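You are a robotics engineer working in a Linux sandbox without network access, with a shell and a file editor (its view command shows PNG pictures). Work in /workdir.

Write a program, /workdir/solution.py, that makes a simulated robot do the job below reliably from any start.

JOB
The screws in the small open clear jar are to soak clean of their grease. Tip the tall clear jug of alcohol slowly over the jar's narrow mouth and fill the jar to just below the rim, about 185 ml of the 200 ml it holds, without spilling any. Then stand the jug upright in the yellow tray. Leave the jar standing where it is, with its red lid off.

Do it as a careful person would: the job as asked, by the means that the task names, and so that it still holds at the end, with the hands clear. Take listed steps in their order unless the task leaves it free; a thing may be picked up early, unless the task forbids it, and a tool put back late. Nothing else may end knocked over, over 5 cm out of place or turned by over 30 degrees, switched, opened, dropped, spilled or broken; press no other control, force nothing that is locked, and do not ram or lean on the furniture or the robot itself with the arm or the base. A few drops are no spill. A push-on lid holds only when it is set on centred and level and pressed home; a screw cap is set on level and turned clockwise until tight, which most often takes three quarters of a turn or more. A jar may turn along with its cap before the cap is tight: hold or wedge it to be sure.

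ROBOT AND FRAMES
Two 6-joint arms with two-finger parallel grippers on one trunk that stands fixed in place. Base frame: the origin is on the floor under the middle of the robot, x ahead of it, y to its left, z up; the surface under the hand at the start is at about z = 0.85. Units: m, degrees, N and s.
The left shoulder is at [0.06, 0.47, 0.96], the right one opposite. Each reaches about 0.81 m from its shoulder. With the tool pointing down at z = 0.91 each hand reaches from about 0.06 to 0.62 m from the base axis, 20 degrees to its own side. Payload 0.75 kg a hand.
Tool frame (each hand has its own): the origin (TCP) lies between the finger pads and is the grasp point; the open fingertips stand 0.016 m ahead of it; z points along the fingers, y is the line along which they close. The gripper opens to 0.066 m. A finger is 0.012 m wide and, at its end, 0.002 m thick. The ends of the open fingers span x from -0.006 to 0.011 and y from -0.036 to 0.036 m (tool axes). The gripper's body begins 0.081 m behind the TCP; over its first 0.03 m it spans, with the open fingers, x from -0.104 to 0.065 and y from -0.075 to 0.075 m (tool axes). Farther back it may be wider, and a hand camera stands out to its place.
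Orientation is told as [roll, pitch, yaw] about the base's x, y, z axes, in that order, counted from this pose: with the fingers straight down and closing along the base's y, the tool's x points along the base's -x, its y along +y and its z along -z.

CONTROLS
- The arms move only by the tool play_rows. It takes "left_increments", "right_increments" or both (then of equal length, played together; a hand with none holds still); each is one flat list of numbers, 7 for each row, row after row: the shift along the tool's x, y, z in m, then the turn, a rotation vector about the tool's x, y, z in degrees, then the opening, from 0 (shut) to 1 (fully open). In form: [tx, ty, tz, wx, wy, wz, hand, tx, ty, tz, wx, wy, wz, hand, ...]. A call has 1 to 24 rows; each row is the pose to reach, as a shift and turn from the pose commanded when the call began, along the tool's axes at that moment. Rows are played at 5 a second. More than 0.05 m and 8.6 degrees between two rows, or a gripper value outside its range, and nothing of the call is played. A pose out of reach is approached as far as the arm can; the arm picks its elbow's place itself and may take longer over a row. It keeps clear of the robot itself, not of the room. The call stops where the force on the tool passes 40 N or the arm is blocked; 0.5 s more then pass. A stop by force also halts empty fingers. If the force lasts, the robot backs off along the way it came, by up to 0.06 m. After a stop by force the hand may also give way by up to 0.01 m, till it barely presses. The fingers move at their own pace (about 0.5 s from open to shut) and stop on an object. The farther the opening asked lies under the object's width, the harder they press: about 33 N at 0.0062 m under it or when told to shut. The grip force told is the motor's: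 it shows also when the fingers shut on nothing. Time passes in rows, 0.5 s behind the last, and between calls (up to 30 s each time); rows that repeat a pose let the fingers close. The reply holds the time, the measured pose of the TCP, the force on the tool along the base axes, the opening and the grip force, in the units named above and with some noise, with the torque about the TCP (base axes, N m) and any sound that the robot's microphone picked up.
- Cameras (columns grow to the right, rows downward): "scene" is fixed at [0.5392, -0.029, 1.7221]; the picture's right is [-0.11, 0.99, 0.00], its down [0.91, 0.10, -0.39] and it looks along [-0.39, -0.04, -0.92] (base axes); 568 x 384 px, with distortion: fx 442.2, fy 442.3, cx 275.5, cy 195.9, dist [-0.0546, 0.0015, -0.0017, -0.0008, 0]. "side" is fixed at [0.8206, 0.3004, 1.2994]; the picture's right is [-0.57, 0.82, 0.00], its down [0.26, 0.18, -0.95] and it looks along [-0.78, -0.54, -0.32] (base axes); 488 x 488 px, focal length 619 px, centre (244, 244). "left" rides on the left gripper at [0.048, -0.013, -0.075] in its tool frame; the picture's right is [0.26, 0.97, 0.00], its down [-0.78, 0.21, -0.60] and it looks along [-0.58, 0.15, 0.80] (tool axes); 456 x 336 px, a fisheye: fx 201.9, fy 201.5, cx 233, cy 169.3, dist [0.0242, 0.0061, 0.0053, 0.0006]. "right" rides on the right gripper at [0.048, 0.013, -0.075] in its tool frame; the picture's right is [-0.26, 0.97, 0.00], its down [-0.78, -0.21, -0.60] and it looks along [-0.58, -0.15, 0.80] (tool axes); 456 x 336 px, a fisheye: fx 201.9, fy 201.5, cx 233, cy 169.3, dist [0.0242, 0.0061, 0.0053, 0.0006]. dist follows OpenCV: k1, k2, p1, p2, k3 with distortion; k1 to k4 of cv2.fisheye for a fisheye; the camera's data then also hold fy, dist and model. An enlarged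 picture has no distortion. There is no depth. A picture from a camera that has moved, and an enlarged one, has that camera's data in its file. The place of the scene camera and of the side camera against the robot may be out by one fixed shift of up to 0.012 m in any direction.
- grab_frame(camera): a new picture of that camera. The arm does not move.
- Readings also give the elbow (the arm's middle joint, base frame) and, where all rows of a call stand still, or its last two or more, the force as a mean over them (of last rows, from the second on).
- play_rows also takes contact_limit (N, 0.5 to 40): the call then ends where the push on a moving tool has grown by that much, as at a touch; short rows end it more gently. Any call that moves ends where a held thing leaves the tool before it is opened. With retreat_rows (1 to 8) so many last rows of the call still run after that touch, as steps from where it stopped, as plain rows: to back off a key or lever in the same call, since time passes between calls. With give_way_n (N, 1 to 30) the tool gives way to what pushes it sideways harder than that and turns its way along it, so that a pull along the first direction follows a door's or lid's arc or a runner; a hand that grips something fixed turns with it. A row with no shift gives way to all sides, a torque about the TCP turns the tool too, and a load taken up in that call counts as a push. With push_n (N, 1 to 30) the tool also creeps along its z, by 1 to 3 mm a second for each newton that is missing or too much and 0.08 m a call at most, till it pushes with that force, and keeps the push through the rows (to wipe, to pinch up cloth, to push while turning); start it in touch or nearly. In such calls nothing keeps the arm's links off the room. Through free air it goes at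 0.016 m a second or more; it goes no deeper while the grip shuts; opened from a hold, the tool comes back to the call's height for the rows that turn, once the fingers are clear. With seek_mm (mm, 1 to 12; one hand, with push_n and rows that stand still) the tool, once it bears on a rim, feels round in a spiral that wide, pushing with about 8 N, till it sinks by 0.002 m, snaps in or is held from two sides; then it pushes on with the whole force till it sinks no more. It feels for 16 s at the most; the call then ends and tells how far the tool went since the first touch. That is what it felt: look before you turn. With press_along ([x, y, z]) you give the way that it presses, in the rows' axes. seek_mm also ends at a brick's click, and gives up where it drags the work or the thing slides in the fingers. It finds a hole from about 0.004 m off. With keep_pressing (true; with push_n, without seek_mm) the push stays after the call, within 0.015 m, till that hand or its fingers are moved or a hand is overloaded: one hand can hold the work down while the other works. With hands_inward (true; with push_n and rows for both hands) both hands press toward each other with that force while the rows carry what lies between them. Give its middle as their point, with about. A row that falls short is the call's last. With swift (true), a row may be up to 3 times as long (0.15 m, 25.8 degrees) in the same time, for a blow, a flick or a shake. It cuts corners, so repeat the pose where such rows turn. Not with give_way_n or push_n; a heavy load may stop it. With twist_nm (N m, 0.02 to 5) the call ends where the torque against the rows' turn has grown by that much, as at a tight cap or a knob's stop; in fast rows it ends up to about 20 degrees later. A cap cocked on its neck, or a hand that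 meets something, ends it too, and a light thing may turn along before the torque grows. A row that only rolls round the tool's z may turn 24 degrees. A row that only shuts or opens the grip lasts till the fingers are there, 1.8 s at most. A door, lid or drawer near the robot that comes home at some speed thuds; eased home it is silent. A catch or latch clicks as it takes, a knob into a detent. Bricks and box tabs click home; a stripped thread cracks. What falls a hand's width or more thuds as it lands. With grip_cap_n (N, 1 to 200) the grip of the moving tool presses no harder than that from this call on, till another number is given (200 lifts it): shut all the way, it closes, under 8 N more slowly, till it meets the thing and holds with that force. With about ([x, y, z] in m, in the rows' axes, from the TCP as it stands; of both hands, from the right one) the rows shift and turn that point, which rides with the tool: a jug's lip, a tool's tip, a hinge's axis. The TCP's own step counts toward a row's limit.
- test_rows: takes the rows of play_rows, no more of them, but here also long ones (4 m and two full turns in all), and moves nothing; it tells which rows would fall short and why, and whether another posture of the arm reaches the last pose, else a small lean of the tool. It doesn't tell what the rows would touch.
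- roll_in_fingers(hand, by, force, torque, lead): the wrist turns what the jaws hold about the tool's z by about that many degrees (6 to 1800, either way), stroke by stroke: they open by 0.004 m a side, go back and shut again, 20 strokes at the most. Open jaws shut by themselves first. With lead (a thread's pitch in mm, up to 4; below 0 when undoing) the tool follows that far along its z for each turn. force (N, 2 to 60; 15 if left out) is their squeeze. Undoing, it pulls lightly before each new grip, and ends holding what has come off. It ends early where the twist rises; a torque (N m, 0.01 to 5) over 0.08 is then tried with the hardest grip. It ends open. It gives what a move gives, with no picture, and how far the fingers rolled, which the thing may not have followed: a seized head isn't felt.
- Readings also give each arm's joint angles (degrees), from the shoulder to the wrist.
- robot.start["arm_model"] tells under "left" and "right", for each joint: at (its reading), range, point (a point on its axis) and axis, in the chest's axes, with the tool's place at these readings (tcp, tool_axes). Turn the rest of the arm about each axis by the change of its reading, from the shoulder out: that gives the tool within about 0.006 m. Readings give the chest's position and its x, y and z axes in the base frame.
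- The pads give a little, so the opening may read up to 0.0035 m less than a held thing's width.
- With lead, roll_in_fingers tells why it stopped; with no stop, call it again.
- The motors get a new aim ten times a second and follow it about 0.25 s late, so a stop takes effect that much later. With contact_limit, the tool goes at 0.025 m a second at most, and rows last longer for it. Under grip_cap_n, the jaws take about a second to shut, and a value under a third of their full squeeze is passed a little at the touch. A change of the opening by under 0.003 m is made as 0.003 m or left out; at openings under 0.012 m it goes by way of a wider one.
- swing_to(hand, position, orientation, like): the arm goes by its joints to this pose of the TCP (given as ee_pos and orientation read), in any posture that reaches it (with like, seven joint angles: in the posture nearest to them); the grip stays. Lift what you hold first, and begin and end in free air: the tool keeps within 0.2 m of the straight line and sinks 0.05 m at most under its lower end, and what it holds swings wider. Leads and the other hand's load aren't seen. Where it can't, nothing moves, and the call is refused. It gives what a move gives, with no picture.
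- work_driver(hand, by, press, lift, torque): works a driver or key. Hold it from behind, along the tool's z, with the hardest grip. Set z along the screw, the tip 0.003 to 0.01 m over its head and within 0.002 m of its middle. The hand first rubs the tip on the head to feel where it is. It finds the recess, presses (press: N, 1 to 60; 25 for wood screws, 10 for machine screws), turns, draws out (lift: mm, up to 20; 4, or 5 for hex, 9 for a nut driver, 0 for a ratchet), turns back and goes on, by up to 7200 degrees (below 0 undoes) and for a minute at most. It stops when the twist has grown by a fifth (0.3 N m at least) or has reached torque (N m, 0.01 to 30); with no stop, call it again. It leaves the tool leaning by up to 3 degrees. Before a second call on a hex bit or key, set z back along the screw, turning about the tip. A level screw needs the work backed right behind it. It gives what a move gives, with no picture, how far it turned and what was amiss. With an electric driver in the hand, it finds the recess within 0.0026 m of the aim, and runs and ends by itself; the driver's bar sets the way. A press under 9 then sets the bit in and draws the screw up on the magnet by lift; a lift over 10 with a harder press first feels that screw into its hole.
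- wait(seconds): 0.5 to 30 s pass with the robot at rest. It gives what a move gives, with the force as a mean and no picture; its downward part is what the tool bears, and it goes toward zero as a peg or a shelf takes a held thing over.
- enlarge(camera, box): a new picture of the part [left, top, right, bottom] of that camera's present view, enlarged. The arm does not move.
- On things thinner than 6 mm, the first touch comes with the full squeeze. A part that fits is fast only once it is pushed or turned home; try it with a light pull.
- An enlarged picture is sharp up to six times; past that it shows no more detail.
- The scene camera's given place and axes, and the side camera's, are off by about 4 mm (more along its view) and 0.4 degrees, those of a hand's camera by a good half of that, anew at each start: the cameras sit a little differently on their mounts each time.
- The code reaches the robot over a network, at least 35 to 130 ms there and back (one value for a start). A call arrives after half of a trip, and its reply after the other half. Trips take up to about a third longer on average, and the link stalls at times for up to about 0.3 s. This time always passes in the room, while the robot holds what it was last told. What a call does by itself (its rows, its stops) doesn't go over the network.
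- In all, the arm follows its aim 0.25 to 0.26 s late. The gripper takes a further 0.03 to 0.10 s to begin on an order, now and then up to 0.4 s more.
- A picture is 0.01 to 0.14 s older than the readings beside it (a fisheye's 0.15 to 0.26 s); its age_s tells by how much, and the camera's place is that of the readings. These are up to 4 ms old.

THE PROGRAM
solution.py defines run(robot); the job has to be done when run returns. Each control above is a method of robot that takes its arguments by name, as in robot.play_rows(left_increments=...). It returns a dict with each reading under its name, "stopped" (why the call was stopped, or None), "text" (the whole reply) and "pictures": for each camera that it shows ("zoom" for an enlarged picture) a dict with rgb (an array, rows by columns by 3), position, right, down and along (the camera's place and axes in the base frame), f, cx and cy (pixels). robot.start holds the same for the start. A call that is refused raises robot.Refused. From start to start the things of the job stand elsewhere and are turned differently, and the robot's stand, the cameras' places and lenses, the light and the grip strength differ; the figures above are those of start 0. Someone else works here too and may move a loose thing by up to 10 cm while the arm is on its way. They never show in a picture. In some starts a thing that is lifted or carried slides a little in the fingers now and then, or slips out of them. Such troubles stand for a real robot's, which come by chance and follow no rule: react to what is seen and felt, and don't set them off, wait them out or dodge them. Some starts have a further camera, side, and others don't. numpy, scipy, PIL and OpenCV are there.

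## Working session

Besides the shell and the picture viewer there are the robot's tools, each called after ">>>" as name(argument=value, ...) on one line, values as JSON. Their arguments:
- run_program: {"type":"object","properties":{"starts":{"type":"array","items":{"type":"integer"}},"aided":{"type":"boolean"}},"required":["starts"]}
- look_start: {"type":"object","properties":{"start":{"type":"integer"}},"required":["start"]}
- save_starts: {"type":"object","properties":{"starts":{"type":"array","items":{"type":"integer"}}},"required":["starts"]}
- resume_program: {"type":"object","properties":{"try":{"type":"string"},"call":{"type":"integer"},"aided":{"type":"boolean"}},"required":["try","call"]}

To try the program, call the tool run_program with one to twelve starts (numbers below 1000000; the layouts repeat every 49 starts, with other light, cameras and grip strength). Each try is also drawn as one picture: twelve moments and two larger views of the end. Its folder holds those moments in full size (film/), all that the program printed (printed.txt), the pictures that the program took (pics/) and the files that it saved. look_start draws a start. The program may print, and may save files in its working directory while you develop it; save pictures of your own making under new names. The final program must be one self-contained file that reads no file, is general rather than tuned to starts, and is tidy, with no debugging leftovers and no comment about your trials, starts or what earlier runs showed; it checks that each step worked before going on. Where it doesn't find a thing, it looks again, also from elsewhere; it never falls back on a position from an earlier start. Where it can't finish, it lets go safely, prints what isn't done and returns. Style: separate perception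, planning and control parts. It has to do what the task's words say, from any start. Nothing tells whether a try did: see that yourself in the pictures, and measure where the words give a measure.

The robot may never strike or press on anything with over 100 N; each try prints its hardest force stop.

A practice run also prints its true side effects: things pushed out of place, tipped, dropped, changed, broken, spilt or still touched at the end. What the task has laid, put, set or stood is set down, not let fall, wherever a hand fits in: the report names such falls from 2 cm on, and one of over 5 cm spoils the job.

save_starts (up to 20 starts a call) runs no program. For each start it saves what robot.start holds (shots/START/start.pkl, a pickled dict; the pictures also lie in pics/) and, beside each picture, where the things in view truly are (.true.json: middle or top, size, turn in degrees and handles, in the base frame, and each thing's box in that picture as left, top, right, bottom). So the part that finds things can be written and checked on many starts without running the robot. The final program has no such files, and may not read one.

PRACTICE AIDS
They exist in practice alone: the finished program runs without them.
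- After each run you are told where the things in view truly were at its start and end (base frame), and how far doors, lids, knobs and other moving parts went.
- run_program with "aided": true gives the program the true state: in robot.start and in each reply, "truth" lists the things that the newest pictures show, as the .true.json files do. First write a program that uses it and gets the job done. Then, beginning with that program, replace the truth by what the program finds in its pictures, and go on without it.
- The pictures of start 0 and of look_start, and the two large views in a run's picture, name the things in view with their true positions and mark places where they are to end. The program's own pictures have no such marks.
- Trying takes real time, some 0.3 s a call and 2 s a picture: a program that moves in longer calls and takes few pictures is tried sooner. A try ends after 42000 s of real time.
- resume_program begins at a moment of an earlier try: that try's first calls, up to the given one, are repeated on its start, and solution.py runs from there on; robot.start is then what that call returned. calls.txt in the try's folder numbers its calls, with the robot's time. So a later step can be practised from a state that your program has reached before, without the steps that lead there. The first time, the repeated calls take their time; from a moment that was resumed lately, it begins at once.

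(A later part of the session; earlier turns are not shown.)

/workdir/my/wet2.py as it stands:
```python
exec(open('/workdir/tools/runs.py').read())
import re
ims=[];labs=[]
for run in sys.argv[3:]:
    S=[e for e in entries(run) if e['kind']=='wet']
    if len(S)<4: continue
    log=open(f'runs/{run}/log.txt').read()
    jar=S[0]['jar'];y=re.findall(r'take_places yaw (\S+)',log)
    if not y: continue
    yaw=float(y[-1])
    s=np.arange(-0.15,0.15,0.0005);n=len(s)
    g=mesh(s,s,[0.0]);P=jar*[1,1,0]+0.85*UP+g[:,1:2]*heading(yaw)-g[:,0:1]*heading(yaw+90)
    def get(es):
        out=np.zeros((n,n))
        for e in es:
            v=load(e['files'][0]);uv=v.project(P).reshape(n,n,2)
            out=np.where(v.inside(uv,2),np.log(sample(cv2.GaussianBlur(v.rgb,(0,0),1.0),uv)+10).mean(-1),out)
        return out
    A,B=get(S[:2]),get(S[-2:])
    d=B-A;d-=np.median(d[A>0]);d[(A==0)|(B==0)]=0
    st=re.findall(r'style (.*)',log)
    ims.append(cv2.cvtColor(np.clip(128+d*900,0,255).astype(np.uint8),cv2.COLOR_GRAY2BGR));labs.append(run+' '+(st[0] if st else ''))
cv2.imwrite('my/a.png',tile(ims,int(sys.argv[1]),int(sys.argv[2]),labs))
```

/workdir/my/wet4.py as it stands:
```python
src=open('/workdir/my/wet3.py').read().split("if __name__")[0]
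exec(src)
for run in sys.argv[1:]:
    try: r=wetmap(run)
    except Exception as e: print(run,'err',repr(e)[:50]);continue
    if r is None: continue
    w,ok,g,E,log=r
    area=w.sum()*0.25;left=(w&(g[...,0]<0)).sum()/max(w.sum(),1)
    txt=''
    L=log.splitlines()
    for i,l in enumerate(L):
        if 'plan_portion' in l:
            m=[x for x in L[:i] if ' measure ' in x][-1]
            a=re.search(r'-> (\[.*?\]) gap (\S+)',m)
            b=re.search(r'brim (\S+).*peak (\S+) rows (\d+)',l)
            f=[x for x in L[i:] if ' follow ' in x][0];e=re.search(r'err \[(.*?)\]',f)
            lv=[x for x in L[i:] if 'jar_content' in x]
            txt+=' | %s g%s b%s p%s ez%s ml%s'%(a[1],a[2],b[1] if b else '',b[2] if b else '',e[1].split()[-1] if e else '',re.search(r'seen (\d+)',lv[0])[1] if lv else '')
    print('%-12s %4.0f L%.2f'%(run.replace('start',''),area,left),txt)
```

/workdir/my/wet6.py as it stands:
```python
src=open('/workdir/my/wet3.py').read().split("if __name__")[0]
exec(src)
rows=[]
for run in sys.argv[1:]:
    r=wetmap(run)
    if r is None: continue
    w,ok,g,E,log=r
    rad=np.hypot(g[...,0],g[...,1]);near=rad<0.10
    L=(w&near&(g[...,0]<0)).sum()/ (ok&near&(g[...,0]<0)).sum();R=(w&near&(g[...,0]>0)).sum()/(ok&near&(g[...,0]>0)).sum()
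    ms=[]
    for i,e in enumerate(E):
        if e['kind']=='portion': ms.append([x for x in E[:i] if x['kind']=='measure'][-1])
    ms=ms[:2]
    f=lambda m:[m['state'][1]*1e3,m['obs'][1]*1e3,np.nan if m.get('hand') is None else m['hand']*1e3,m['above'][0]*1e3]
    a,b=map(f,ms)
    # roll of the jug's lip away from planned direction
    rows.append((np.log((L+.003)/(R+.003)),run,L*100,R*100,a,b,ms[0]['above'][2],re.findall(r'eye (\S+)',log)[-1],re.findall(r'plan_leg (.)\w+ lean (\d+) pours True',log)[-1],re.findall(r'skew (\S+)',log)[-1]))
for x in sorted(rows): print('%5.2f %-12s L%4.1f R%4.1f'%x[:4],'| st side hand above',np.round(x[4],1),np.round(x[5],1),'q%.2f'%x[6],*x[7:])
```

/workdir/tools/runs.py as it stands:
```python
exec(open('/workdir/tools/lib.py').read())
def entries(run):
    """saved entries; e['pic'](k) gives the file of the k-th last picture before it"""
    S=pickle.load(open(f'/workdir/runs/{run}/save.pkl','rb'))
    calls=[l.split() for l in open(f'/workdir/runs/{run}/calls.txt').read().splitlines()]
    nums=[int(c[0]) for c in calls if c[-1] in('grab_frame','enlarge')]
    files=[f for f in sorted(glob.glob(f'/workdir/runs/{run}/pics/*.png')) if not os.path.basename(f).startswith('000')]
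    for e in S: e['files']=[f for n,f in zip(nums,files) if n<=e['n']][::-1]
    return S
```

>>> run_program(starts=[28,26,35,6,34,37,3,29,38,17,24,36], aided=true)

```text
start 28: the program ran to its end; ended at 258 s after 233 calls; force stops 0; side effects: alcohol jug tipped; spilled 100 ml or g; spilled 100 ml, and the words allow no drop; something was spilt; picture: runs/019_start28/film.png
truly, at the start (base frame, m): alcohol jug middle [0.401, -0.178, 0.91], turned -134.0 degrees; screw jar middle [0.479, 0.173, 0.891], turned 74.0 degrees; kitting tray floor top [0.319, 0.043, 0.853], turned 69.0 degrees; kitting tray middle [0.319, 0.043, 0.865], turned 69.0 degrees; lid middle [0.35, 0.3, 0.857], turned -90.0 degrees; test cube middle [0.55, 0.15, 0.865], turned -80.0 degrees; power bank middle [0.56, -0.07, 0.86], turned -10.0 degrees; test cube middle [0.58, 0.08, 0.865], turned -105.0 degrees; power bank middle [0.55, -0.22, 0.86], turned 10.0 degrees; hub bearing middle [0.58, 0.325, 0.875], slid to 0.0 (shut 0.0, open 0.006)
truly, at the end (base frame, m): alcohol jug middle [0.33, 0.067, 0.894], turned -99.0 degrees; screw jar middle [0.479, 0.173, 0.891], turned 74.0 degrees; kitting tray floor top [0.319, 0.044, 0.853], turned 69.0 degrees; lid middle [0.35, 0.3, 0.857], turned -90.0 degrees; hub bearing middle [0.56, 0.41, 0.875], slid to 0.0 (shut 0.0, open 0.006); wheel hub middle [0.56, 0.41, 0.861], turned -90.0 degrees
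truly, parts that move: hub bearing slides from 0 (shut) to 6 (open) mm: 0 at the start, 0 to 0 on the way, 0 at the end; battery drawer slides from 0 (shut) to 320 (open) mm: 0 at the start, 0 to 0 on the way, 0 at the end; wheel drawer slides from 0 (shut) to 320 (open) mm: 0 at the start, 0 to 0 on the way, 0 at the end; load stand ram slides from 0 (shut) to 60 (open) mm: -0 at the start, -0 to -0 on the way, -0 at the end; load stand zero button slides from 0 (shut) to 3 (open) mm: -0 at the start, -0 to -0 on the way, -0 at the end; frame drawer slides from 0 (shut) to 320 (open) mm: 0 at the start, 0 to 0 on the way, 0 at the end; arbor press ram slides from 0 (shut) to 60 (open) mm: -0 at the start, -0 to -0 on the way, -0 at the end; load stand lever turns from 0 (shut) to 75 (open) degrees: -0 at the start, -0 to -0 on the way, -0 at the end
A step failed, because the jug has slid too far in the fingers
A step failed, because the left arm was stopped (stopped in row 14 (left hand): the held thing left the tool; the commanded pose is now the measured one)
A step failed, because no camera shows the jug
A step failed, because no camera shows the jug
A step failed, because no camera shows the jug
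A step failed, because no camera shows the jug or the tray
A step failed, because no camera shows the jug or the tray
Not done: the jar holds only about 0 ml.
Not as asked: the jug slipped out of the fingers, and alcohol may have been spilt.
Not done: the jug is not seen standing in the tray.

start 26: the program ran to its end; ended at 96 s after 85 calls; force stops 0; side effects: none; picture: runs/019_start26/film.png
truly, at the start (base frame, m): alcohol jug middle [0.453, -0.231, 0.91], turned 89.0 degrees; screw jar middle [0.457, -0.109, 0.891], turned 58.0 degrees; kitting tray floor top [0.275, -0.155, 0.853], turned -90.0 degrees; hub bearing middle [0.56, 0.36, 0.875], slid to 0.0 (shut 0.0, open 0.006); cable lug middle [0.562, 0.555, 0.856], turned -78.0 degrees; wheel hub middle [0.56, 0.36, 0.861], turned -90.0 degrees; lid middle [0.35, 0.25, 0.857], turned -90.0 degrees; cable lug middle [0.55, 0.63, 0.856], turned -90.0 degrees; power bank middle [0.55, -0.27, 0.86], turned 10.0 degrees; hub bearing middle [0.58, 0.275, 0.875], slid to 0.0 (shut 0.0, open 0.006); wheel hub middle [0.58, 0.275, 0.861], turned -90.0 degrees; kitting tray middle [0.275, -0.155, 0.865], turned -90.0 degrees; crimper ram middle [0.78, 0.42, 1.014], slid to -0.0 (shut 0.0, open 0.047); battery drawer middle [0.39, -0.321, 0.743], slid to 0.0 (shut 0.0, open 0.32); crimper lever middle [0.806, 0.377, 1.125], turned to -0.0 degrees (shut 0.0, open 75.0); power bank middle [0.56, -0.12, 0.86], turned -10.0 degrees
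truly, at the end (base frame, m): alcohol jug middle [0.275, -0.151, 0.914], turned 111.0 degrees; screw jar middle [0.457, -0.109, 0.891], turned 58.0 degrees; kitting tray floor top [0.275, -0.155, 0.853], turned -90.0 degrees; lid middle [0.35, 0.25, 0.857], turned -90.0 degrees; kitting tray middle [0.275, -0.155, 0.865], turned -90.0 degrees; hub bearing middle [0.56, 0.36, 0.875], slid to 0.0 (shut 0.0, open 0.006)
truly, parts that move: hub bearing slides from 0 (shut) to 6 (open) mm: 0 at the start, 0 to 0 on the way, 0 at the end; crimper ram slides from 0 (shut) to 47 (open) mm: -0 at the start, -0 to -0 on the way, -0 at the end; battery drawer slides from 0 (shut) to 320 (open) mm: 0 at the start, 0 to 0 on the way, 0 at the end; crimper lever turns from 0 (shut) to 75 (open) degrees: -0 at the start, -0 to -0 on the way, -0 at the end; load stand lever turns from 0 (shut) to 75 (open) degrees: -0 at the start, -0 to -0 on the way, -0 at the end; load stand zero button slides from 0 (shut) to 3 (open) mm: -0 at the start, -0 to -0 on the way, -0 at the end; wheel drawer slides from 0 (shut) to 320 (open) mm: 0 at the start, 0 to 0 on the way, 0 at the end; load stand ram slides from 0 (shut) to 60 (open) mm: -0 at the start, -0 to -0 on the way, -0 at the end
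Done: the jar holds about 188 ml and the jug stands in the tray.

start 35: the program ran to its end; ended at 202 s after 167 calls; force stops 0; side effects: none; picture: runs/019_start35/film.png
truly, at the start (base frame, m): alcohol jug middle [0.443, -0.109, 0.91], turned 16.0 degrees; screw jar middle [0.413, 0.108, 0.891], turned -120.0 degrees; kitting tray floor top [0.275, 0.005, 0.853], turned -90.0 degrees; kitting tray middle [0.275, 0.005, 0.865], turned -90.0 degrees; lid middle [0.35, 0.25, 0.857], turned -90.0 degrees; test cube middle [0.55, 0.1, 0.865], turned -80.0 degrees; power bank middle [0.56, -0.12, 0.86], turned -10.0 degrees; test cube middle [0.58, 0.03, 0.865], turned -105.0 degrees; power bank middle [0.55, -0.27, 0.86], turned 10.0 degrees; hub bearing middle [0.58, 0.275, 0.875], slid to 0.0 (shut 0.0, open 0.006); wheel hub middle [0.58, 0.275, 0.861], turned -90.0 degrees
truly, at the end (base frame, m): alcohol jug middle [0.269, 0.0, 0.914], turned 91.0 degrees; screw jar middle [0.413, 0.108, 0.891], turned -120.0 degrees; kitting tray floor top [0.275, 0.005, 0.853], turned -90.0 degrees; lid middle [0.35, 0.25, 0.857], turned -90.0 degrees; hub bearing middle [0.56, 0.36, 0.875], slid to 0.0 (shut 0.0, open 0.006); cable lug middle [0.562, 0.555, 0.856], turned -78.0 degrees; wheel hub middle [0.56, 0.36, 0.861], turned -90.0 degrees
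truly, parts that move: hub bearing slides from 0 (shut) to 6 (open) mm: 0 at the start, 0 to 0 on the way, 0 at the end; load stand ram slides from 0 (shut) to 60 (open) mm: -0 at the start, -0 to -0 on the way, -0 at the end; battery drawer slides from 0 (shut) to 320 (open) mm: 0 at the start, 0 to 0 on the way, 0 at the end; load stand lever turns from 0 (shut) to 75 (open) degrees: -0 at the start, -0 to -0 on the way, -0 at the end; arbor press ram slides from 0 (shut) to 60 (open) mm: -0 at the start, -0 to -0 on the way, -0 at the end; wheel drawer slides from 0 (shut) to 320 (open) mm: 0 at the start, 0 to 0 on the way, 0 at the end; load stand zero button slides from 0 (shut) to 3 (open) mm: -0 at the start, -0 to -0 on the way, -0 at the end; crimper lever turns from 0 (shut) to 75 (open) degrees: -0 at the start, -0 to -0 on the way, -0 at the end
Done: the jar holds about 189 ml and the jug stands in the tray.

start 6: the program ran to its end; ended at 96 s after 87 calls; force stops 0; side effects: spilled 1 ml, and the words allow no drop; picture: runs/019_start6/film.png
truly, at the start (base frame, m): alcohol jug middle [0.42, -0.307, 0.91], turned -24.0 degrees; screw jar middle [0.453, -0.137, 0.891], turned -153.0 degrees; kitting tray floor top [0.275, -0.243, 0.853], turned -90.0 degrees; kitting tray middle [0.275, -0.243, 0.865], turned -90.0 degrees; cable lug middle [0.562, 0.505, 0.856], turned -78.0 degrees; lid middle [0.35, 0.2, 0.857], turned -90.0 degrees; cable lug middle [0.55, 0.58, 0.856], turned -90.0 degrees; hub bearing middle [0.56, 0.31, 0.875], slid to 0.0 (shut 0.0, open 0.006); power bank middle [0.55, -0.32, 0.86], turned 10.0 degrees; wheel hub middle [0.56, 0.31, 0.861], turned -90.0 degrees
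truly, at the end (base frame, m): alcohol jug middle [0.273, -0.232, 0.914], turned -25.0 degrees; screw jar middle [0.453, -0.137, 0.891], turned -153.0 degrees; kitting tray floor top [0.275, -0.243, 0.853], turned -90.0 degrees; kitting tray middle [0.275, -0.243, 0.865], turned -90.0 degrees; lid middle [0.35, 0.2, 0.857], turned -90.0 degrees; cable lug middle [0.562, 0.505, 0.856], turned -78.0 degrees; cable lug middle [0.55, 0.58, 0.856], turned -90.0 degrees; battery drawer middle [0.39, -0.371, 0.743], slid to 0.0 (shut 0.0, open 0.32)
truly, parts that move: hub bearing slides from 0 (shut) to 6 (open) mm: 0 at the start, 0 to 0 on the way, 0 at the end; battery drawer slides from 0 (shut) to 320 (open) mm: 0 at the start, 0 to 0 on the way, 0 at the end; load stand ram slides from 0 (shut) to 60 (open) mm: -0 at the start, -0 to -0 on the way, -0 at the end; load stand lever turns from 0 (shut) to 75 (open) degrees: -0 at the start, -0 to -0 on the way, -0 at the end; wheel drawer slides from 0 (shut) to 320 (open) mm: 0 at the start, 0 to 0 on the way, 0 at the end; load stand zero button slides from 0 (shut) to 3 (open) mm: -0 at the start, -0 to -0 on the way, -0 at the end; frame drawer slides from 0 (shut) to 320 (open) mm: 0 at the start, 0 to 0 on the way, 0 at the end; arbor press ram slides from 0 (shut) to 60 (open) mm: -0 at the start, -0 to -0 on the way, -0 at the end
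Done: the jar holds about 188 ml and the jug stands in the tray.

start 34: the program ran to its end; ended at 208 s after 163 calls; force stops 0; side effects: none; picture: runs/019_start34/film.png
truly, at the start (base frame, m): alcohol jug middle [0.343, -0.148, 0.91], turned -176.0 degrees; screw jar middle [0.417, 0.133, 0.891], turned 35.0 degrees; kitting tray floor top [0.278, 0.02, 0.853], turned 91.0 degrees; kitting tray middle [0.278, 0.02, 0.865], turned 91.0 degrees; lid middle [0.35, 0.25, 0.857], turned -90.0 degrees; test cube middle [0.55, 0.1, 0.865], turned -80.0 degrees; power bank middle [0.56, -0.12, 0.86], turned -10.0 degrees; test cube middle [0.58, 0.03, 0.865], turned -105.0 degrees; hub bearing middle [0.58, 0.275, 0.875], slid to 0.0 (shut 0.0, open 0.006); power bank middle [0.55, -0.27, 0.86], turned 10.0 degrees; wheel hub middle [0.58, 0.275, 0.861], turned -90.0 degrees
truly, at the end (base frame, m): alcohol jug middle [0.286, 0.016, 0.914], turned -153.0 degrees; screw jar middle [0.417, 0.133, 0.891], turned 35.0 degrees; kitting tray floor top [0.278, 0.02, 0.853], turned 91.0 degrees; lid middle [0.35, 0.25, 0.857], turned -90.0 degrees; hub bearing middle [0.56, 0.36, 0.875], slid to 0.0 (shut 0.0, open 0.006); cable lug middle [0.562, 0.555, 0.856], turned -78.0 degrees; wheel hub middle [0.56, 0.36, 0.861], turned -90.0 degrees
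truly, parts that move: hub bearing slides from 0 (shut) to 6 (open) mm: 0 at the start, 0 to 0 on the way, 0 at the end; battery drawer slides from 0 (shut) to 320 (open) mm: 0 at the start, 0 to 0 on the way, 0 at the end; wheel drawer slides from 0 (shut) to 320 (open) mm: 0 at the start, 0 to 0 on the way, 0 at the end; load stand zero button slides from 0 (shut) to 3 (open) mm: -0 at the start, -0 to -0 on the way, -0 at the end; frame drawer slides from 0 (shut) to 320 (open) mm: 0 at the start, 0 to 0 on the way, 0 at the end; arbor press ram slides from 0 (shut) to 60 (open) mm: -0 at the start, -0 to -0 on the way, -0 at the end; load stand ram slides from 0 (shut) to 60 (open) mm: -0 at the start, -0 to -0 on the way, -0 at the end; crimper lever turns from 0 (shut) to 75 (open) degrees: -0 at the start, -0 to -0 on the way, -0 at the end
Done: the jar holds about 183 ml and the jug stands in the tray.

start 37: the program ran to its end; ended at 217 s after 167 calls; force stops 0; side effects: none; picture: runs/019_start37/film.png
truly, at the start (base frame, m): alcohol jug middle [0.438, -0.101, 0.91], turned 7.0 degrees; screw jar middle [0.47, 0.074, 0.891], turned 177.0 degrees; kitting tray floor top [0.275, -0.063, 0.853], turned -90.0 degrees; lid middle [0.35, 0.15, 0.857], turned -90.0 degrees; kitting tray middle [0.275, -0.063, 0.865], turned -90.0 degrees; power bank middle [0.56, -0.22, 0.86], turned -10.0 degrees; test cube middle [0.55, 0.0, 0.865], turned -80.0 degrees; hub bearing middle [0.58, 0.175, 0.875], slid to 0.0 (shut 0.0, open 0.006); test cube middle [0.58, -0.07, 0.865], turned -105.0 degrees; hub bearing middle [0.56, 0.26, 0.875], slid to 0.0 (shut 0.0, open 0.006); wheel hub middle [0.58, 0.175, 0.861], turned -90.0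 degrees; power bank middle [0.55, -0.37, 0.86], turned 10.0 degrees; wheel hub middle [0.56, 0.26, 0.861], turned -90.0 degrees
truly, at the end (base frame, m): alcohol jug middle [0.266, -0.03, 0.914], turned -32.0 degrees; screw jar middle [0.47, 0.074, 0.891], turned 177.0 degrees; kitting tray floor top [0.275, -0.063, 0.853], turned -90.0 degrees; cable lug middle [0.55, 0.53, 0.856], turned -90.0 degrees; battery drawer middle [0.39, -0.421, 0.743], slid to 0.0 (shut 0.0, open 0.32); cable lug middle [0.562, 0.455, 0.856], turned -78.0 degrees; power bank middle [0.55, -0.37, 0.86], turned 10.0 degrees; lid middle [0.35, 0.15, 0.857], turned -90.0 degrees
truly, parts that move: hub bearing slides from 0 (shut) to 6 (open) mm: 0 at the start, 0 to 0 on the way, 0 at the end; battery drawer slides from 0 (shut) to 320 (open) mm: 0 at the start, 0 to 0 on the way, 0 at the end; arbor press ram slides from 0 (shut) to 60 (open) mm: -0 at the start, -0 to -0 on the way, -0 at the end; load stand ram slides from 0 (shut) to 60 (open) mm: -0 at the start, -0 to -0 on the way, -0 at the end; arbor press lever turns from 0 (shut) to 75 (open) degrees: -0 at the start, -0 to -0 on the way, -0 at the end; load stand zero button slides from 0 (shut) to 3 (open) mm: -0 at the start, -0 to -0 on the way, -0 at the end; crimper ram slides from 0 (shut) to 47 (open) mm: -0 at the start, -0 to -0 on the way, -0 at the end; crimper lever turns from 0 (shut) to 75 (open) degrees: -0 at the start, -0 to -0 on the way, -0 at the end
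Done: the jar holds about 181 ml and the jug stands in the tray.

start 3: the program ran to its end; ended at 198 s after 152 calls; force stops 0; side effects: none; picture: runs/019_start3/film.png
truly, at the start (base frame, m): alcohol jug middle [0.423, -0.183, 0.91], turned 179.0 degrees; screw jar middle [0.468, 0.099, 0.891], turned 122.0 degrees; kitting tray floor top [0.281, -0.109, 0.853], turned 95.0 degrees; kitting tray middle [0.281, -0.109, 0.865], turned 95.0 degrees; lid middle [0.35, 0.25, 0.857], turned -90.0 degrees; power bank middle [0.55, -0.27, 0.86], turned 10.0 degrees; power bank middle [0.56, -0.12, 0.86], turned -10.0 degrees; test cube middle [0.55, 0.1, 0.865], turned -80.0 degrees; test cube middle [0.58, 0.03, 0.865], turned -105.0 degrees; battery drawer middle [0.39, -0.321, 0.743], slid to 0.0 (shut 0.0, open 0.32); hub bearing middle [0.58, 0.275, 0.875], slid to 0.0 (shut 0.0, open 0.006)
truly, at the end (base frame, m): alcohol jug middle [0.282, -0.112, 0.914], turned -123.0 degrees; screw jar middle [0.468, 0.099, 0.891], turned 122.0 degrees; kitting tray floor top [0.282, -0.108, 0.853], turned 95.0 degrees; lid middle [0.35, 0.25, 0.857], turned -90.0 degrees; hub bearing middle [0.56, 0.36, 0.875], slid to 0.0 (shut 0.0, open 0.006); cable lug middle [0.562, 0.555, 0.856], turned -78.0 degrees; wheel hub middle [0.56, 0.36, 0.861], turned -90.0 degrees
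truly, parts that move: battery drawer slides from 0 (shut) to 320 (open) mm: 0 at the start, 0 to 0 on the way, 0 at the end; hub bearing slides from 0 (shut) to 6 (open) mm: 0 at the start, 0 to 0 on the way, 0 at the end; load stand ram slides from 0 (shut) to 60 (open) mm: -0 at the start, -0 to -0 on the way, -0 at the end; load stand zero button slides from 0 (shut) to 3 (open) mm: -0 at the start, -0 to -0 on the way, -0 at the end; load stand lever turns from 0 (shut) to 75 (open) degrees: -0 at the start, -0 to -0 on the way, -0 at the end; wheel drawer slides from 0 (shut) to 320 (open) mm: 0 at the start, 0 to 0 on the way, 0 at the end; arbor press ram slides from 0 (shut) to 60 (open) mm: -0 at the start, -0 to -0 on the way, -0 at the end; arbor press lever turns from 0 (shut) to 75 (open) degrees: -0 at the start, -0 to -0 on the way, -0 at the end
Done: the jar holds about 183 ml and the jug stands in the tray.

start 29: the program ran to its end; ended at 93 s after 84 calls; force stops 0; side effects: none; picture: runs/019_start29/film.png
truly, at the start (base frame, m): alcohol jug middle [0.427, -0.183, 0.91], turned -38.0 degrees; screw jar middle [0.446, 0.027, 0.891], turned -135.0 degrees; kitting tray floor top [0.275, -0.11, 0.853], turned -90.0 degrees; kitting tray middle [0.275, -0.11, 0.865], turned -90.0 degrees; hub bearing middle [0.56, 0.41, 0.875], slid to 0.0 (shut 0.0, open 0.006); lid middle [0.35, 0.3, 0.857], turned -90.0 degrees; wheel hub middle [0.56, 0.41, 0.861], turned -90.0 degrees; hub bearing middle [0.58, 0.325, 0.875], slid to 0.0 (shut 0.0, open 0.006); cable lug middle [0.562, 0.605, 0.856], turned -78.0 degrees; wheel hub middle [0.58, 0.325, 0.861], turned -90.0 degrees; power bank middle [0.55, -0.22, 0.86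], turned 10.0 degrees; power bank middle [0.56, -0.07, 0.86], turned -10.0 degrees; crimper ram middle [0.78, 0.47, 1.014], slid to -0.0 (shut 0.0, open 0.047); crimper lever middle [0.806, 0.427, 1.125], turned to -0.0 degrees (shut 0.0, open 75.0); battery drawer middle [0.39, -0.271, 0.743], slid to 0.0 (shut 0.0, open 0.32); test cube middle [0.55, 0.15, 0.865], turned -80.0 degrees
truly, at the end (base frame, m): alcohol jug middle [0.277, -0.104, 0.914], turned -5.0 degrees; screw jar middle [0.446, 0.026, 0.891], turned -135.0 degrees; kitting tray floor top [0.275, -0.11, 0.853], turned -90.0 degrees; lid middle [0.35, 0.3, 0.857], turned -90.0 degrees; hub bearing middle [0.56, 0.41, 0.875], slid to 0.0 (shut 0.0, open 0.006); wheel hub middle [0.56, 0.41, 0.861], turned -90.0 degrees
truly, parts that move: hub bearing slides from 0 (shut) to 6 (open) mm: 0 at the start, 0 to 0 on the way, 0 at the end; crimper ram slides from 0 (shut) to 47 (open) mm: -0 at the start, -0 to -0 on the way, -0 at the end; crimper lever turns from 0 (shut) to 75 (open) degrees: -0 at the start, -0 to -0 on the way, -0 at the end; battery drawer slides from 0 (shut) to 320 (open) mm: 0 at the start, 0 to 0 on the way, 0 at the end; load stand ram slides from 0 (shut) to 60 (open) mm: -0 at the start, -0 to -0 on the way, -0 at the end; load stand lever turns from 0 (shut) to 75 (open) degrees: -0 at the start, -0 to -0 on the way, -0 at the end; wheel drawer slides from 0 (shut) to 320 (open) mm: 0 at the start, 0 to 0 on the way, 0 at the end; load stand zero button slides from 0 (shut) to 3 (open) mm: -0 at the start, -0 to -0 on the way, -0 at the end
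Done: the jar holds about 182 ml and the jug stands in the tray.

start 38: the program ran to its end; ended at 210 s after 167 calls; force stops 0; side effects: none; picture: runs/019_start38/film.png
truly, at the start (base frame, m): alcohol jug middle [0.429, -0.179, 0.91], turned -87.0 degrees; screw jar middle [0.502, 0.183, 0.891], turned -31.0 degrees; kitting tray floor top [0.321, -0.004, 0.853], turned 88.0 degrees; kitting tray middle [0.321, -0.004, 0.865], turned 88.0 degrees; lid middle [0.4, 0.25, 0.857], turned -90.0 degrees; test cube middle [0.6, 0.1, 0.865], turned -80.0 degrees; test cube middle [0.63, 0.03, 0.865], turned -105.0 degrees; power bank middle [0.61, -0.12, 0.86], turned -10.0 degrees
truly, at the end (base frame, m): alcohol jug middle [0.32, -0.016, 0.914], turned -105.0 degrees; screw jar middle [0.502, 0.183, 0.891], turned -31.0 degrees; kitting tray floor top [0.321, -0.004, 0.853], turned 88.0 degrees; lid middle [0.4, 0.25, 0.857], turned -90.0 degrees
truly, parts that move: battery drawer slides from 0 (shut) to 320 (open) mm: 0 at the start, 0 to 0 on the way, 0 at the end; wheel drawer slides from 0 (shut) to 320 (open) mm: 0 at the start, 0 to 0 on the way, 0 at the end; load stand zero button slides from 0 (shut) to 3 (open) mm: -0 at the start, -0 to -0 on the way, -0 at the end; load stand ram slides from 0 (shut) to 60 (open) mm: -0 at the start, -0 to -0 on the way, -0 at the end; frame drawer slides from 0 (shut) to 320 (open) mm: 0 at the start, 0 to 0 on the way, 0 at the end; hub bearing slides from 0 (shut) to 6 (open) mm: 0 at the start, 0 to 0 on the way, 0 at the end; arbor press ram slides from 0 (shut) to 60 (open) mm: -0 at the start, -0 to -0 on the way, -0 at the end; arbor press lever turns from 0 (shut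) to 75 (open) degrees: -0 at the start, -0 to -0 on the way, -0 at the end
Done: the jar holds about 184 ml and the jug stands in the tray.

start 17: the program ran to its end; ended at 166 s after 124 calls; force stops 0; side effects: none; picture: runs/019_start17/film.png
truly, at the start (base frame, m): alcohol jug middle [0.482, 0.003, 0.91], turned 162.0 degrees; screw jar middle [0.449, 0.124, 0.891], turned -2.0 degrees; kitting tray floor top [0.325, 0.055, 0.853], turned -90.0 degrees; kitting tray middle [0.325, 0.055, 0.865], turned -90.0 degrees; power bank middle [0.61, 0.13, 0.86], turned -10.0 degrees; battery drawer middle [0.44, -0.071, 0.743], slid to 0.0 (shut 0.0, open 0.32); lid middle [0.4, 0.5, 0.857], turned -90.0 degrees; power bank middle [0.6, -0.02, 0.86], turned 10.0 degrees; test cube middle [0.6, 0.35, 0.865], turned -80.0 degrees; test cube middle [0.63, 0.28, 0.865], turned -105.0 degrees
truly, at the end (base frame, m): alcohol jug middle [0.341, 0.063, 0.914], turned -165.0 degrees; screw jar middle [0.449, 0.124, 0.891], turned -2.0 degrees; kitting tray floor top [0.325, 0.055, 0.853], turned -90.0 degrees; lid middle [0.4, 0.5, 0.857], turned -90.0 degrees
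truly, parts that move: battery drawer slides from 0 (shut) to 320 (open) mm: 0 at the start, 0 to 0 on the way, 0 at the end; hub bearing slides from 0 (shut) to 6 (open) mm: 0 at the start, 0 to 0 on the way, 0 at the end; arbor press ram slides from 0 (shut) to 60 (open) mm: -0 at the start, -0 to -0 on the way, -0 at the end; arbor press lever turns from 0 (shut) to 75 (open) degrees: -0 at the start, -0 to -0 on the way, -0 at the end; load stand ram slides from 0 (shut) to 60 (open) mm: -0 at the start, -0 to -0 on the way, -0 at the end; wheel drawer slides from 0 (shut) to 320 (open) mm: 0 at the start, 0 to 0 on the way, 0 at the end; load stand zero button slides from 0 (shut) to 3 (open) mm: -0 at the start, -0 to -0 on the way, -0 at the end; load stand lever turns from 0 (shut) to 75 (open) degrees: -0 at the start, -0 to -0 on the way, -0 at the end
Done: the jar holds about 187 ml and the jug stands in the tray.

start 24: the program ran to its end; ended at 199 s after 165 calls; force stops 0; side effects: none; picture: runs/019_start24/film.png
truly, at the start (base frame, m): alcohol jug middle [0.416, -0.123, 0.91], turned 173.0 degrees; screw jar middle [0.464, 0.04, 0.891], turned 168.0 degrees; kitting tray floor top [0.275, -0.113, 0.853], turned -90.0 degrees; kitting tray middle [0.275, -0.113, 0.865], turned -90.0 degrees; lid middle [0.35, 0.25, 0.857], turned -90.0 degrees; test cube middle [0.55, 0.1, 0.865], turned -80.0 degrees; power bank middle [0.55, -0.27, 0.86], turned 10.0 degrees; power bank middle [0.56, -0.12, 0.86], turned -10.0 degrees; test cube middle [0.58, 0.03, 0.865], turned -105.0 degrees; battery drawer middle [0.39, -0.321, 0.743], slid to 0.0 (shut 0.0, open 0.32)
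truly, at the end (base frame, m): alcohol jug middle [0.272, -0.075, 0.914], turned -177.0 degrees; screw jar middle [0.464, 0.04, 0.891], turned 168.0 degrees; kitting tray floor top [0.275, -0.113, 0.853], turned -90.0 degrees; lid middle [0.35, 0.25, 0.857], turned -90.0 degrees; hub bearing middle [0.56, 0.36, 0.875], slid to 0.0 (shut 0.0, open 0.006); cable lug middle [0.562, 0.555, 0.856], turned -78.0 degrees; wheel hub middle [0.56, 0.36, 0.861], turned -90.0 degrees
truly, parts that move: battery drawer slides from 0 (shut) to 320 (open) mm: 0 at the start, 0 to 0 on the way, 0 at the end; hub bearing slides from 0 (shut) to 6 (open) mm: 0 at the start, 0 to 0 on the way, 0 at the end; load stand ram slides from 0 (shut) to 60 (open) mm: -0 at the start, -0 to -0 on the way, -0 at the end; load stand zero button slides from 0 (shut) to 3 (open) mm: -0 at the start, -0 to -0 on the way, -0 at the end; load stand lever turns from 0 (shut) to 75 (open) degrees: -0 at the start, -0 to -0 on the way, -0 at the end; wheel drawer slides from 0 (shut) to 320 (open) mm: 0 at the start, 0 to 0 on the way, 0 at the end; arbor press ram slides from 0 (shut) to 60 (open) mm: -0 at the start, -0 to -0 on the way, -0 at the end; arbor press lever turns from 0 (shut) to 75 (open) degrees: -0 at the start, -0 to -0 on the way, -0 at the end
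A step failed, because the jar is out of reach
Done: the jar holds about 181 ml and the jug stands in the tray.

start 36: the program ran to its end; ended at 208 s after 158 calls; force stops 0; side effects: none; picture: runs/019_start36/film.png
truly, at the start (base frame, m): alcohol jug middle [0.45, -0.071, 0.91], turned 16.0 degrees; screw jar middle [0.437, 0.196, 0.891], turned -87.0 degrees; kitting tray floor top [0.278, -0.053, 0.853], turned -86.0 degrees; lid middle [0.35, 0.2, 0.857], turned -90.0 degrees; kitting tray middle [0.278, -0.053, 0.865], turned -86.0 degrees; hub bearing middle [0.58, 0.225, 0.875], slid to 0.0 (shut 0.0, open 0.006); test cube middle [0.55, 0.05, 0.865], turned -80.0 degrees; hub bearing middle [0.56, 0.31, 0.875], slid to 0.0 (shut 0.0, open 0.006); wheel hub middle [0.58, 0.225, 0.861], turned -90.0 degrees; wheel hub middle [0.56, 0.31, 0.861], turned -90.0 degrees; power bank middle [0.56, -0.17, 0.86], turned -10.0 degrees; test cube middle [0.58, -0.02, 0.865], turned -105.0 degrees
truly, at the end (base frame, m): alcohol jug middle [0.277, -0.033, 0.914], turned 0.0 degrees; screw jar middle [0.437, 0.196, 0.891], turned -87.0 degrees; kitting tray floor top [0.278, -0.053, 0.853], turned -86.0 degrees; lid middle [0.35, 0.2, 0.857], turned -90.0 degrees; cable lug middle [0.562, 0.505, 0.856], turned -78.0 degrees; cable lug middle [0.55, 0.58, 0.856], turned -90.0 degrees; battery drawer middle [0.39, -0.371, 0.743], slid to 0.0 (shut 0.0, open 0.32)
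truly, parts that move: hub bearing slides from 0 (shut) to 6 (open) mm: 0 at the start, 0 to 0 on the way, 0 at the end; battery drawer slides from 0 (shut) to 320 (open) mm: 0 at the start, 0 to 0 on the way, 0 at the end; load stand ram slides from 0 (shut) to 60 (open) mm: -0 at the start, -0 to -0 on the way, -0 at the end; arbor press ram slides from 0 (shut) to 60 (open) mm: -0 at the start, -0 to -0 on the way, -0 at the end; arbor press lever turns from 0 (shut) to 75 (open) degrees: -0 at the start, -0 to -0 on the way, -0 at the end; load stand zero button slides from 0 (shut) to 3 (open) mm: -0 at the start, -0 to -0 on the way, -0 at the end; crimper ram slides from 0 (shut) to 47 (open) mm: -0 at the start, -0 to -0 on the way, -0 at the end; crimper lever turns from 0 (shut) to 75 (open) degrees: -0 at the start, -0 to -0 on the way, -0 at the end
Done: the jar holds about 187 ml and the jug stands in the tray.
```

```bash
cd /workdir; R=$(for s in 26 35 6 34 37 3 29 38 17 24 36; do echo 019_start$s; done); python my/wet4.py $R | cut -c1-200; python my/wet6.py $R | cut -c1-150;  python my/wet2.py 4 400 $R
```

```text
019_26       1295 L0.31  | [ -2.0   0.6  28.7  43.1] g4.4 b49.7 p66.1 ez2. ml115 | [  1.9   0.6  21.4  55.1] g3.5 b60.4 p72.6 ez3.1 ml188
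019_35        531 L0.27  | [  0.9  -0.2  26.1  46.3] g2.4 b52.6 p69.1 ez1. ml120 | [ -1.0   0.8  20.5  58.7] g6.3 b64.1 p76.0 ez1.4 ml189
019_6        1228 L0.11  | [ -4.0   0.1  26.4  45.3] g5.5 b52.0 p68.4 ez-1.2 ml110 | [ -2.5  -3.4  15.6  57.1] g2.1 b62.7 p75.5 ez-3.3 ml188
019_34        777 L0.77  | [ -0.2  -0.1  22.3  47.6] g1.2 b54.2 p70.6 ez-0.5 ml131 | [ -2.9  -0.2  17.9  59.9] g5.6 b65.4 p76.3 ez1.8 ml183
019_37        898 L0.24  | [  1.6   0.7  21.8  49.5] g0.7 b56.4 p72.7 ez1.1 ml103 | [  0.7   1.3  19.5  61.3] g6.1 b66.6 p80.8 ez1.8 ml181
019_3         481 L0.58  | [  1.3  -1.0  21.8  46.7] g-0.7 b53.4 p71.1 ez0.5 ml122 | [  0.5  -1.5  23.0  60.4] g8.8 b64.7 p77.2 ez-0.5 ml183
019_29        854 L0.42  | [ -1.0   0.9  28.1  41.0] g1.9 b48.0 p67.0 ez-1.7 ml94 | [  0.6   0.9  15.6  54.9] g-0.8 b59.6 p74.6 ez1.6 ml182
019_38        598 L0.98  | [  1.1   1.0  25.9  42.1] g-0.5 b48.8 p67.5 ez0.6 ml115 | [ -3.2   4.5  14.6  57.0] g1.4 b61.4 p74.5 ez1. ml184
019_17        980 L0.69  | [  0.0  -1.9  21.4  51.8] g2.7 b58.4 p74.8 ez2.3 ml120 | [ -2.0  -2.2  14.7  63.3] g4.0 b69.0 p81.5 ez2.9 ml187
019_24        597 L0.75  | [  1.5   1.3  28.2  42.9] g1.4 b49.3 p65.8 ez-1.3 ml98 | [  2.7   1.6  19.3  54.3] g0.9 b59.8 p73.6 ez0.1 ml181
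019_36       1068 L0.55  | [  0.9  -0.0  21.4  51.6] g2.1 b58.5 p74.8 ez-0.6 ml116 | [  2.1   1.5   9.6  63.9] g-2.1 b69.4 p82.4 ez0.7 ml187
-1.43 019_start6   L 1.4 R 6.9 | st side hand above [ 0.1 -8.1 -3.5  1.4] [ -3.4 -15.8  -8.   -2.7] q0.55 -97 ('r', '0') 0
-1.21 019_start37  L 1.5 R 5.6 | st side hand above [ 0.7  4.9 -4.   2. ] [ 1.3  0.7 -2.5  2. ] q0.50 100 ('l', '0') 20
-0.59 019_start35  L 1.4 R 2.8 | st side hand above [-0.2 -0.1  2.  -1. ] [ 0.8  1.2  4.  -0.2] q0.53 94 ('l', '0') 0
-0.17 019_start3   L 1.7 R 2.0 | st side hand above [-1.   6.4 -3.  -1.4] [-1.5  3.5 -4.5 -1.1] q0.50 98 ('l', '0') 0
 0.12 019_start26  L 3.5 R 3.0 | st side hand above [ 0.6 -3.9  0.   1.2] [  0.6 -11.9  -1.    1.8] q0.47 -101 ('r', '0') 0
 0.43 019_start24  L 1.3 R 0.7 | st side hand above [1.3 1.7 3.5 0.7] [1.6 1.6 4.5 1. ] q0.55 -126 ('l', '20') 20
 0.59 019_start17  L 4.3 R 2.3 | st side hand above [-1.9 -0.8 -0.5 -3.4] [-2.2 -2.  -2.  -3.7] q0.31 68 ('l', '0') -35
 0.62 019_start29  L 2.5 R 1.2 | st side hand above [ 0.9 -5.1  1.   1.1] [ 0.9 -4.5  0.   1.4] q0.51 -114 ('r', '20') -35
 0.84 019_start36  L 4.8 R 1.9 | st side hand above [-0.   5.6 -1.   0.1] [ 1.5 10.8  1.   1.6] q0.58 102 ('l', '0') 0
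 1.12 019_start34  L 4.6 R 1.3 | st side hand above [-0.1 -3.9  nan  0.1] [-0.2 -8.   1.   0.1] q0.49 87 ('l', '0') -35
 2.53 019_start38  L 4.4 R 0.1 | st side hand above [ 1.   5.1  3.5 -1.7] [4.5 9.4 7.5 4.5] q0.44 76 ('l', '0') 0
```

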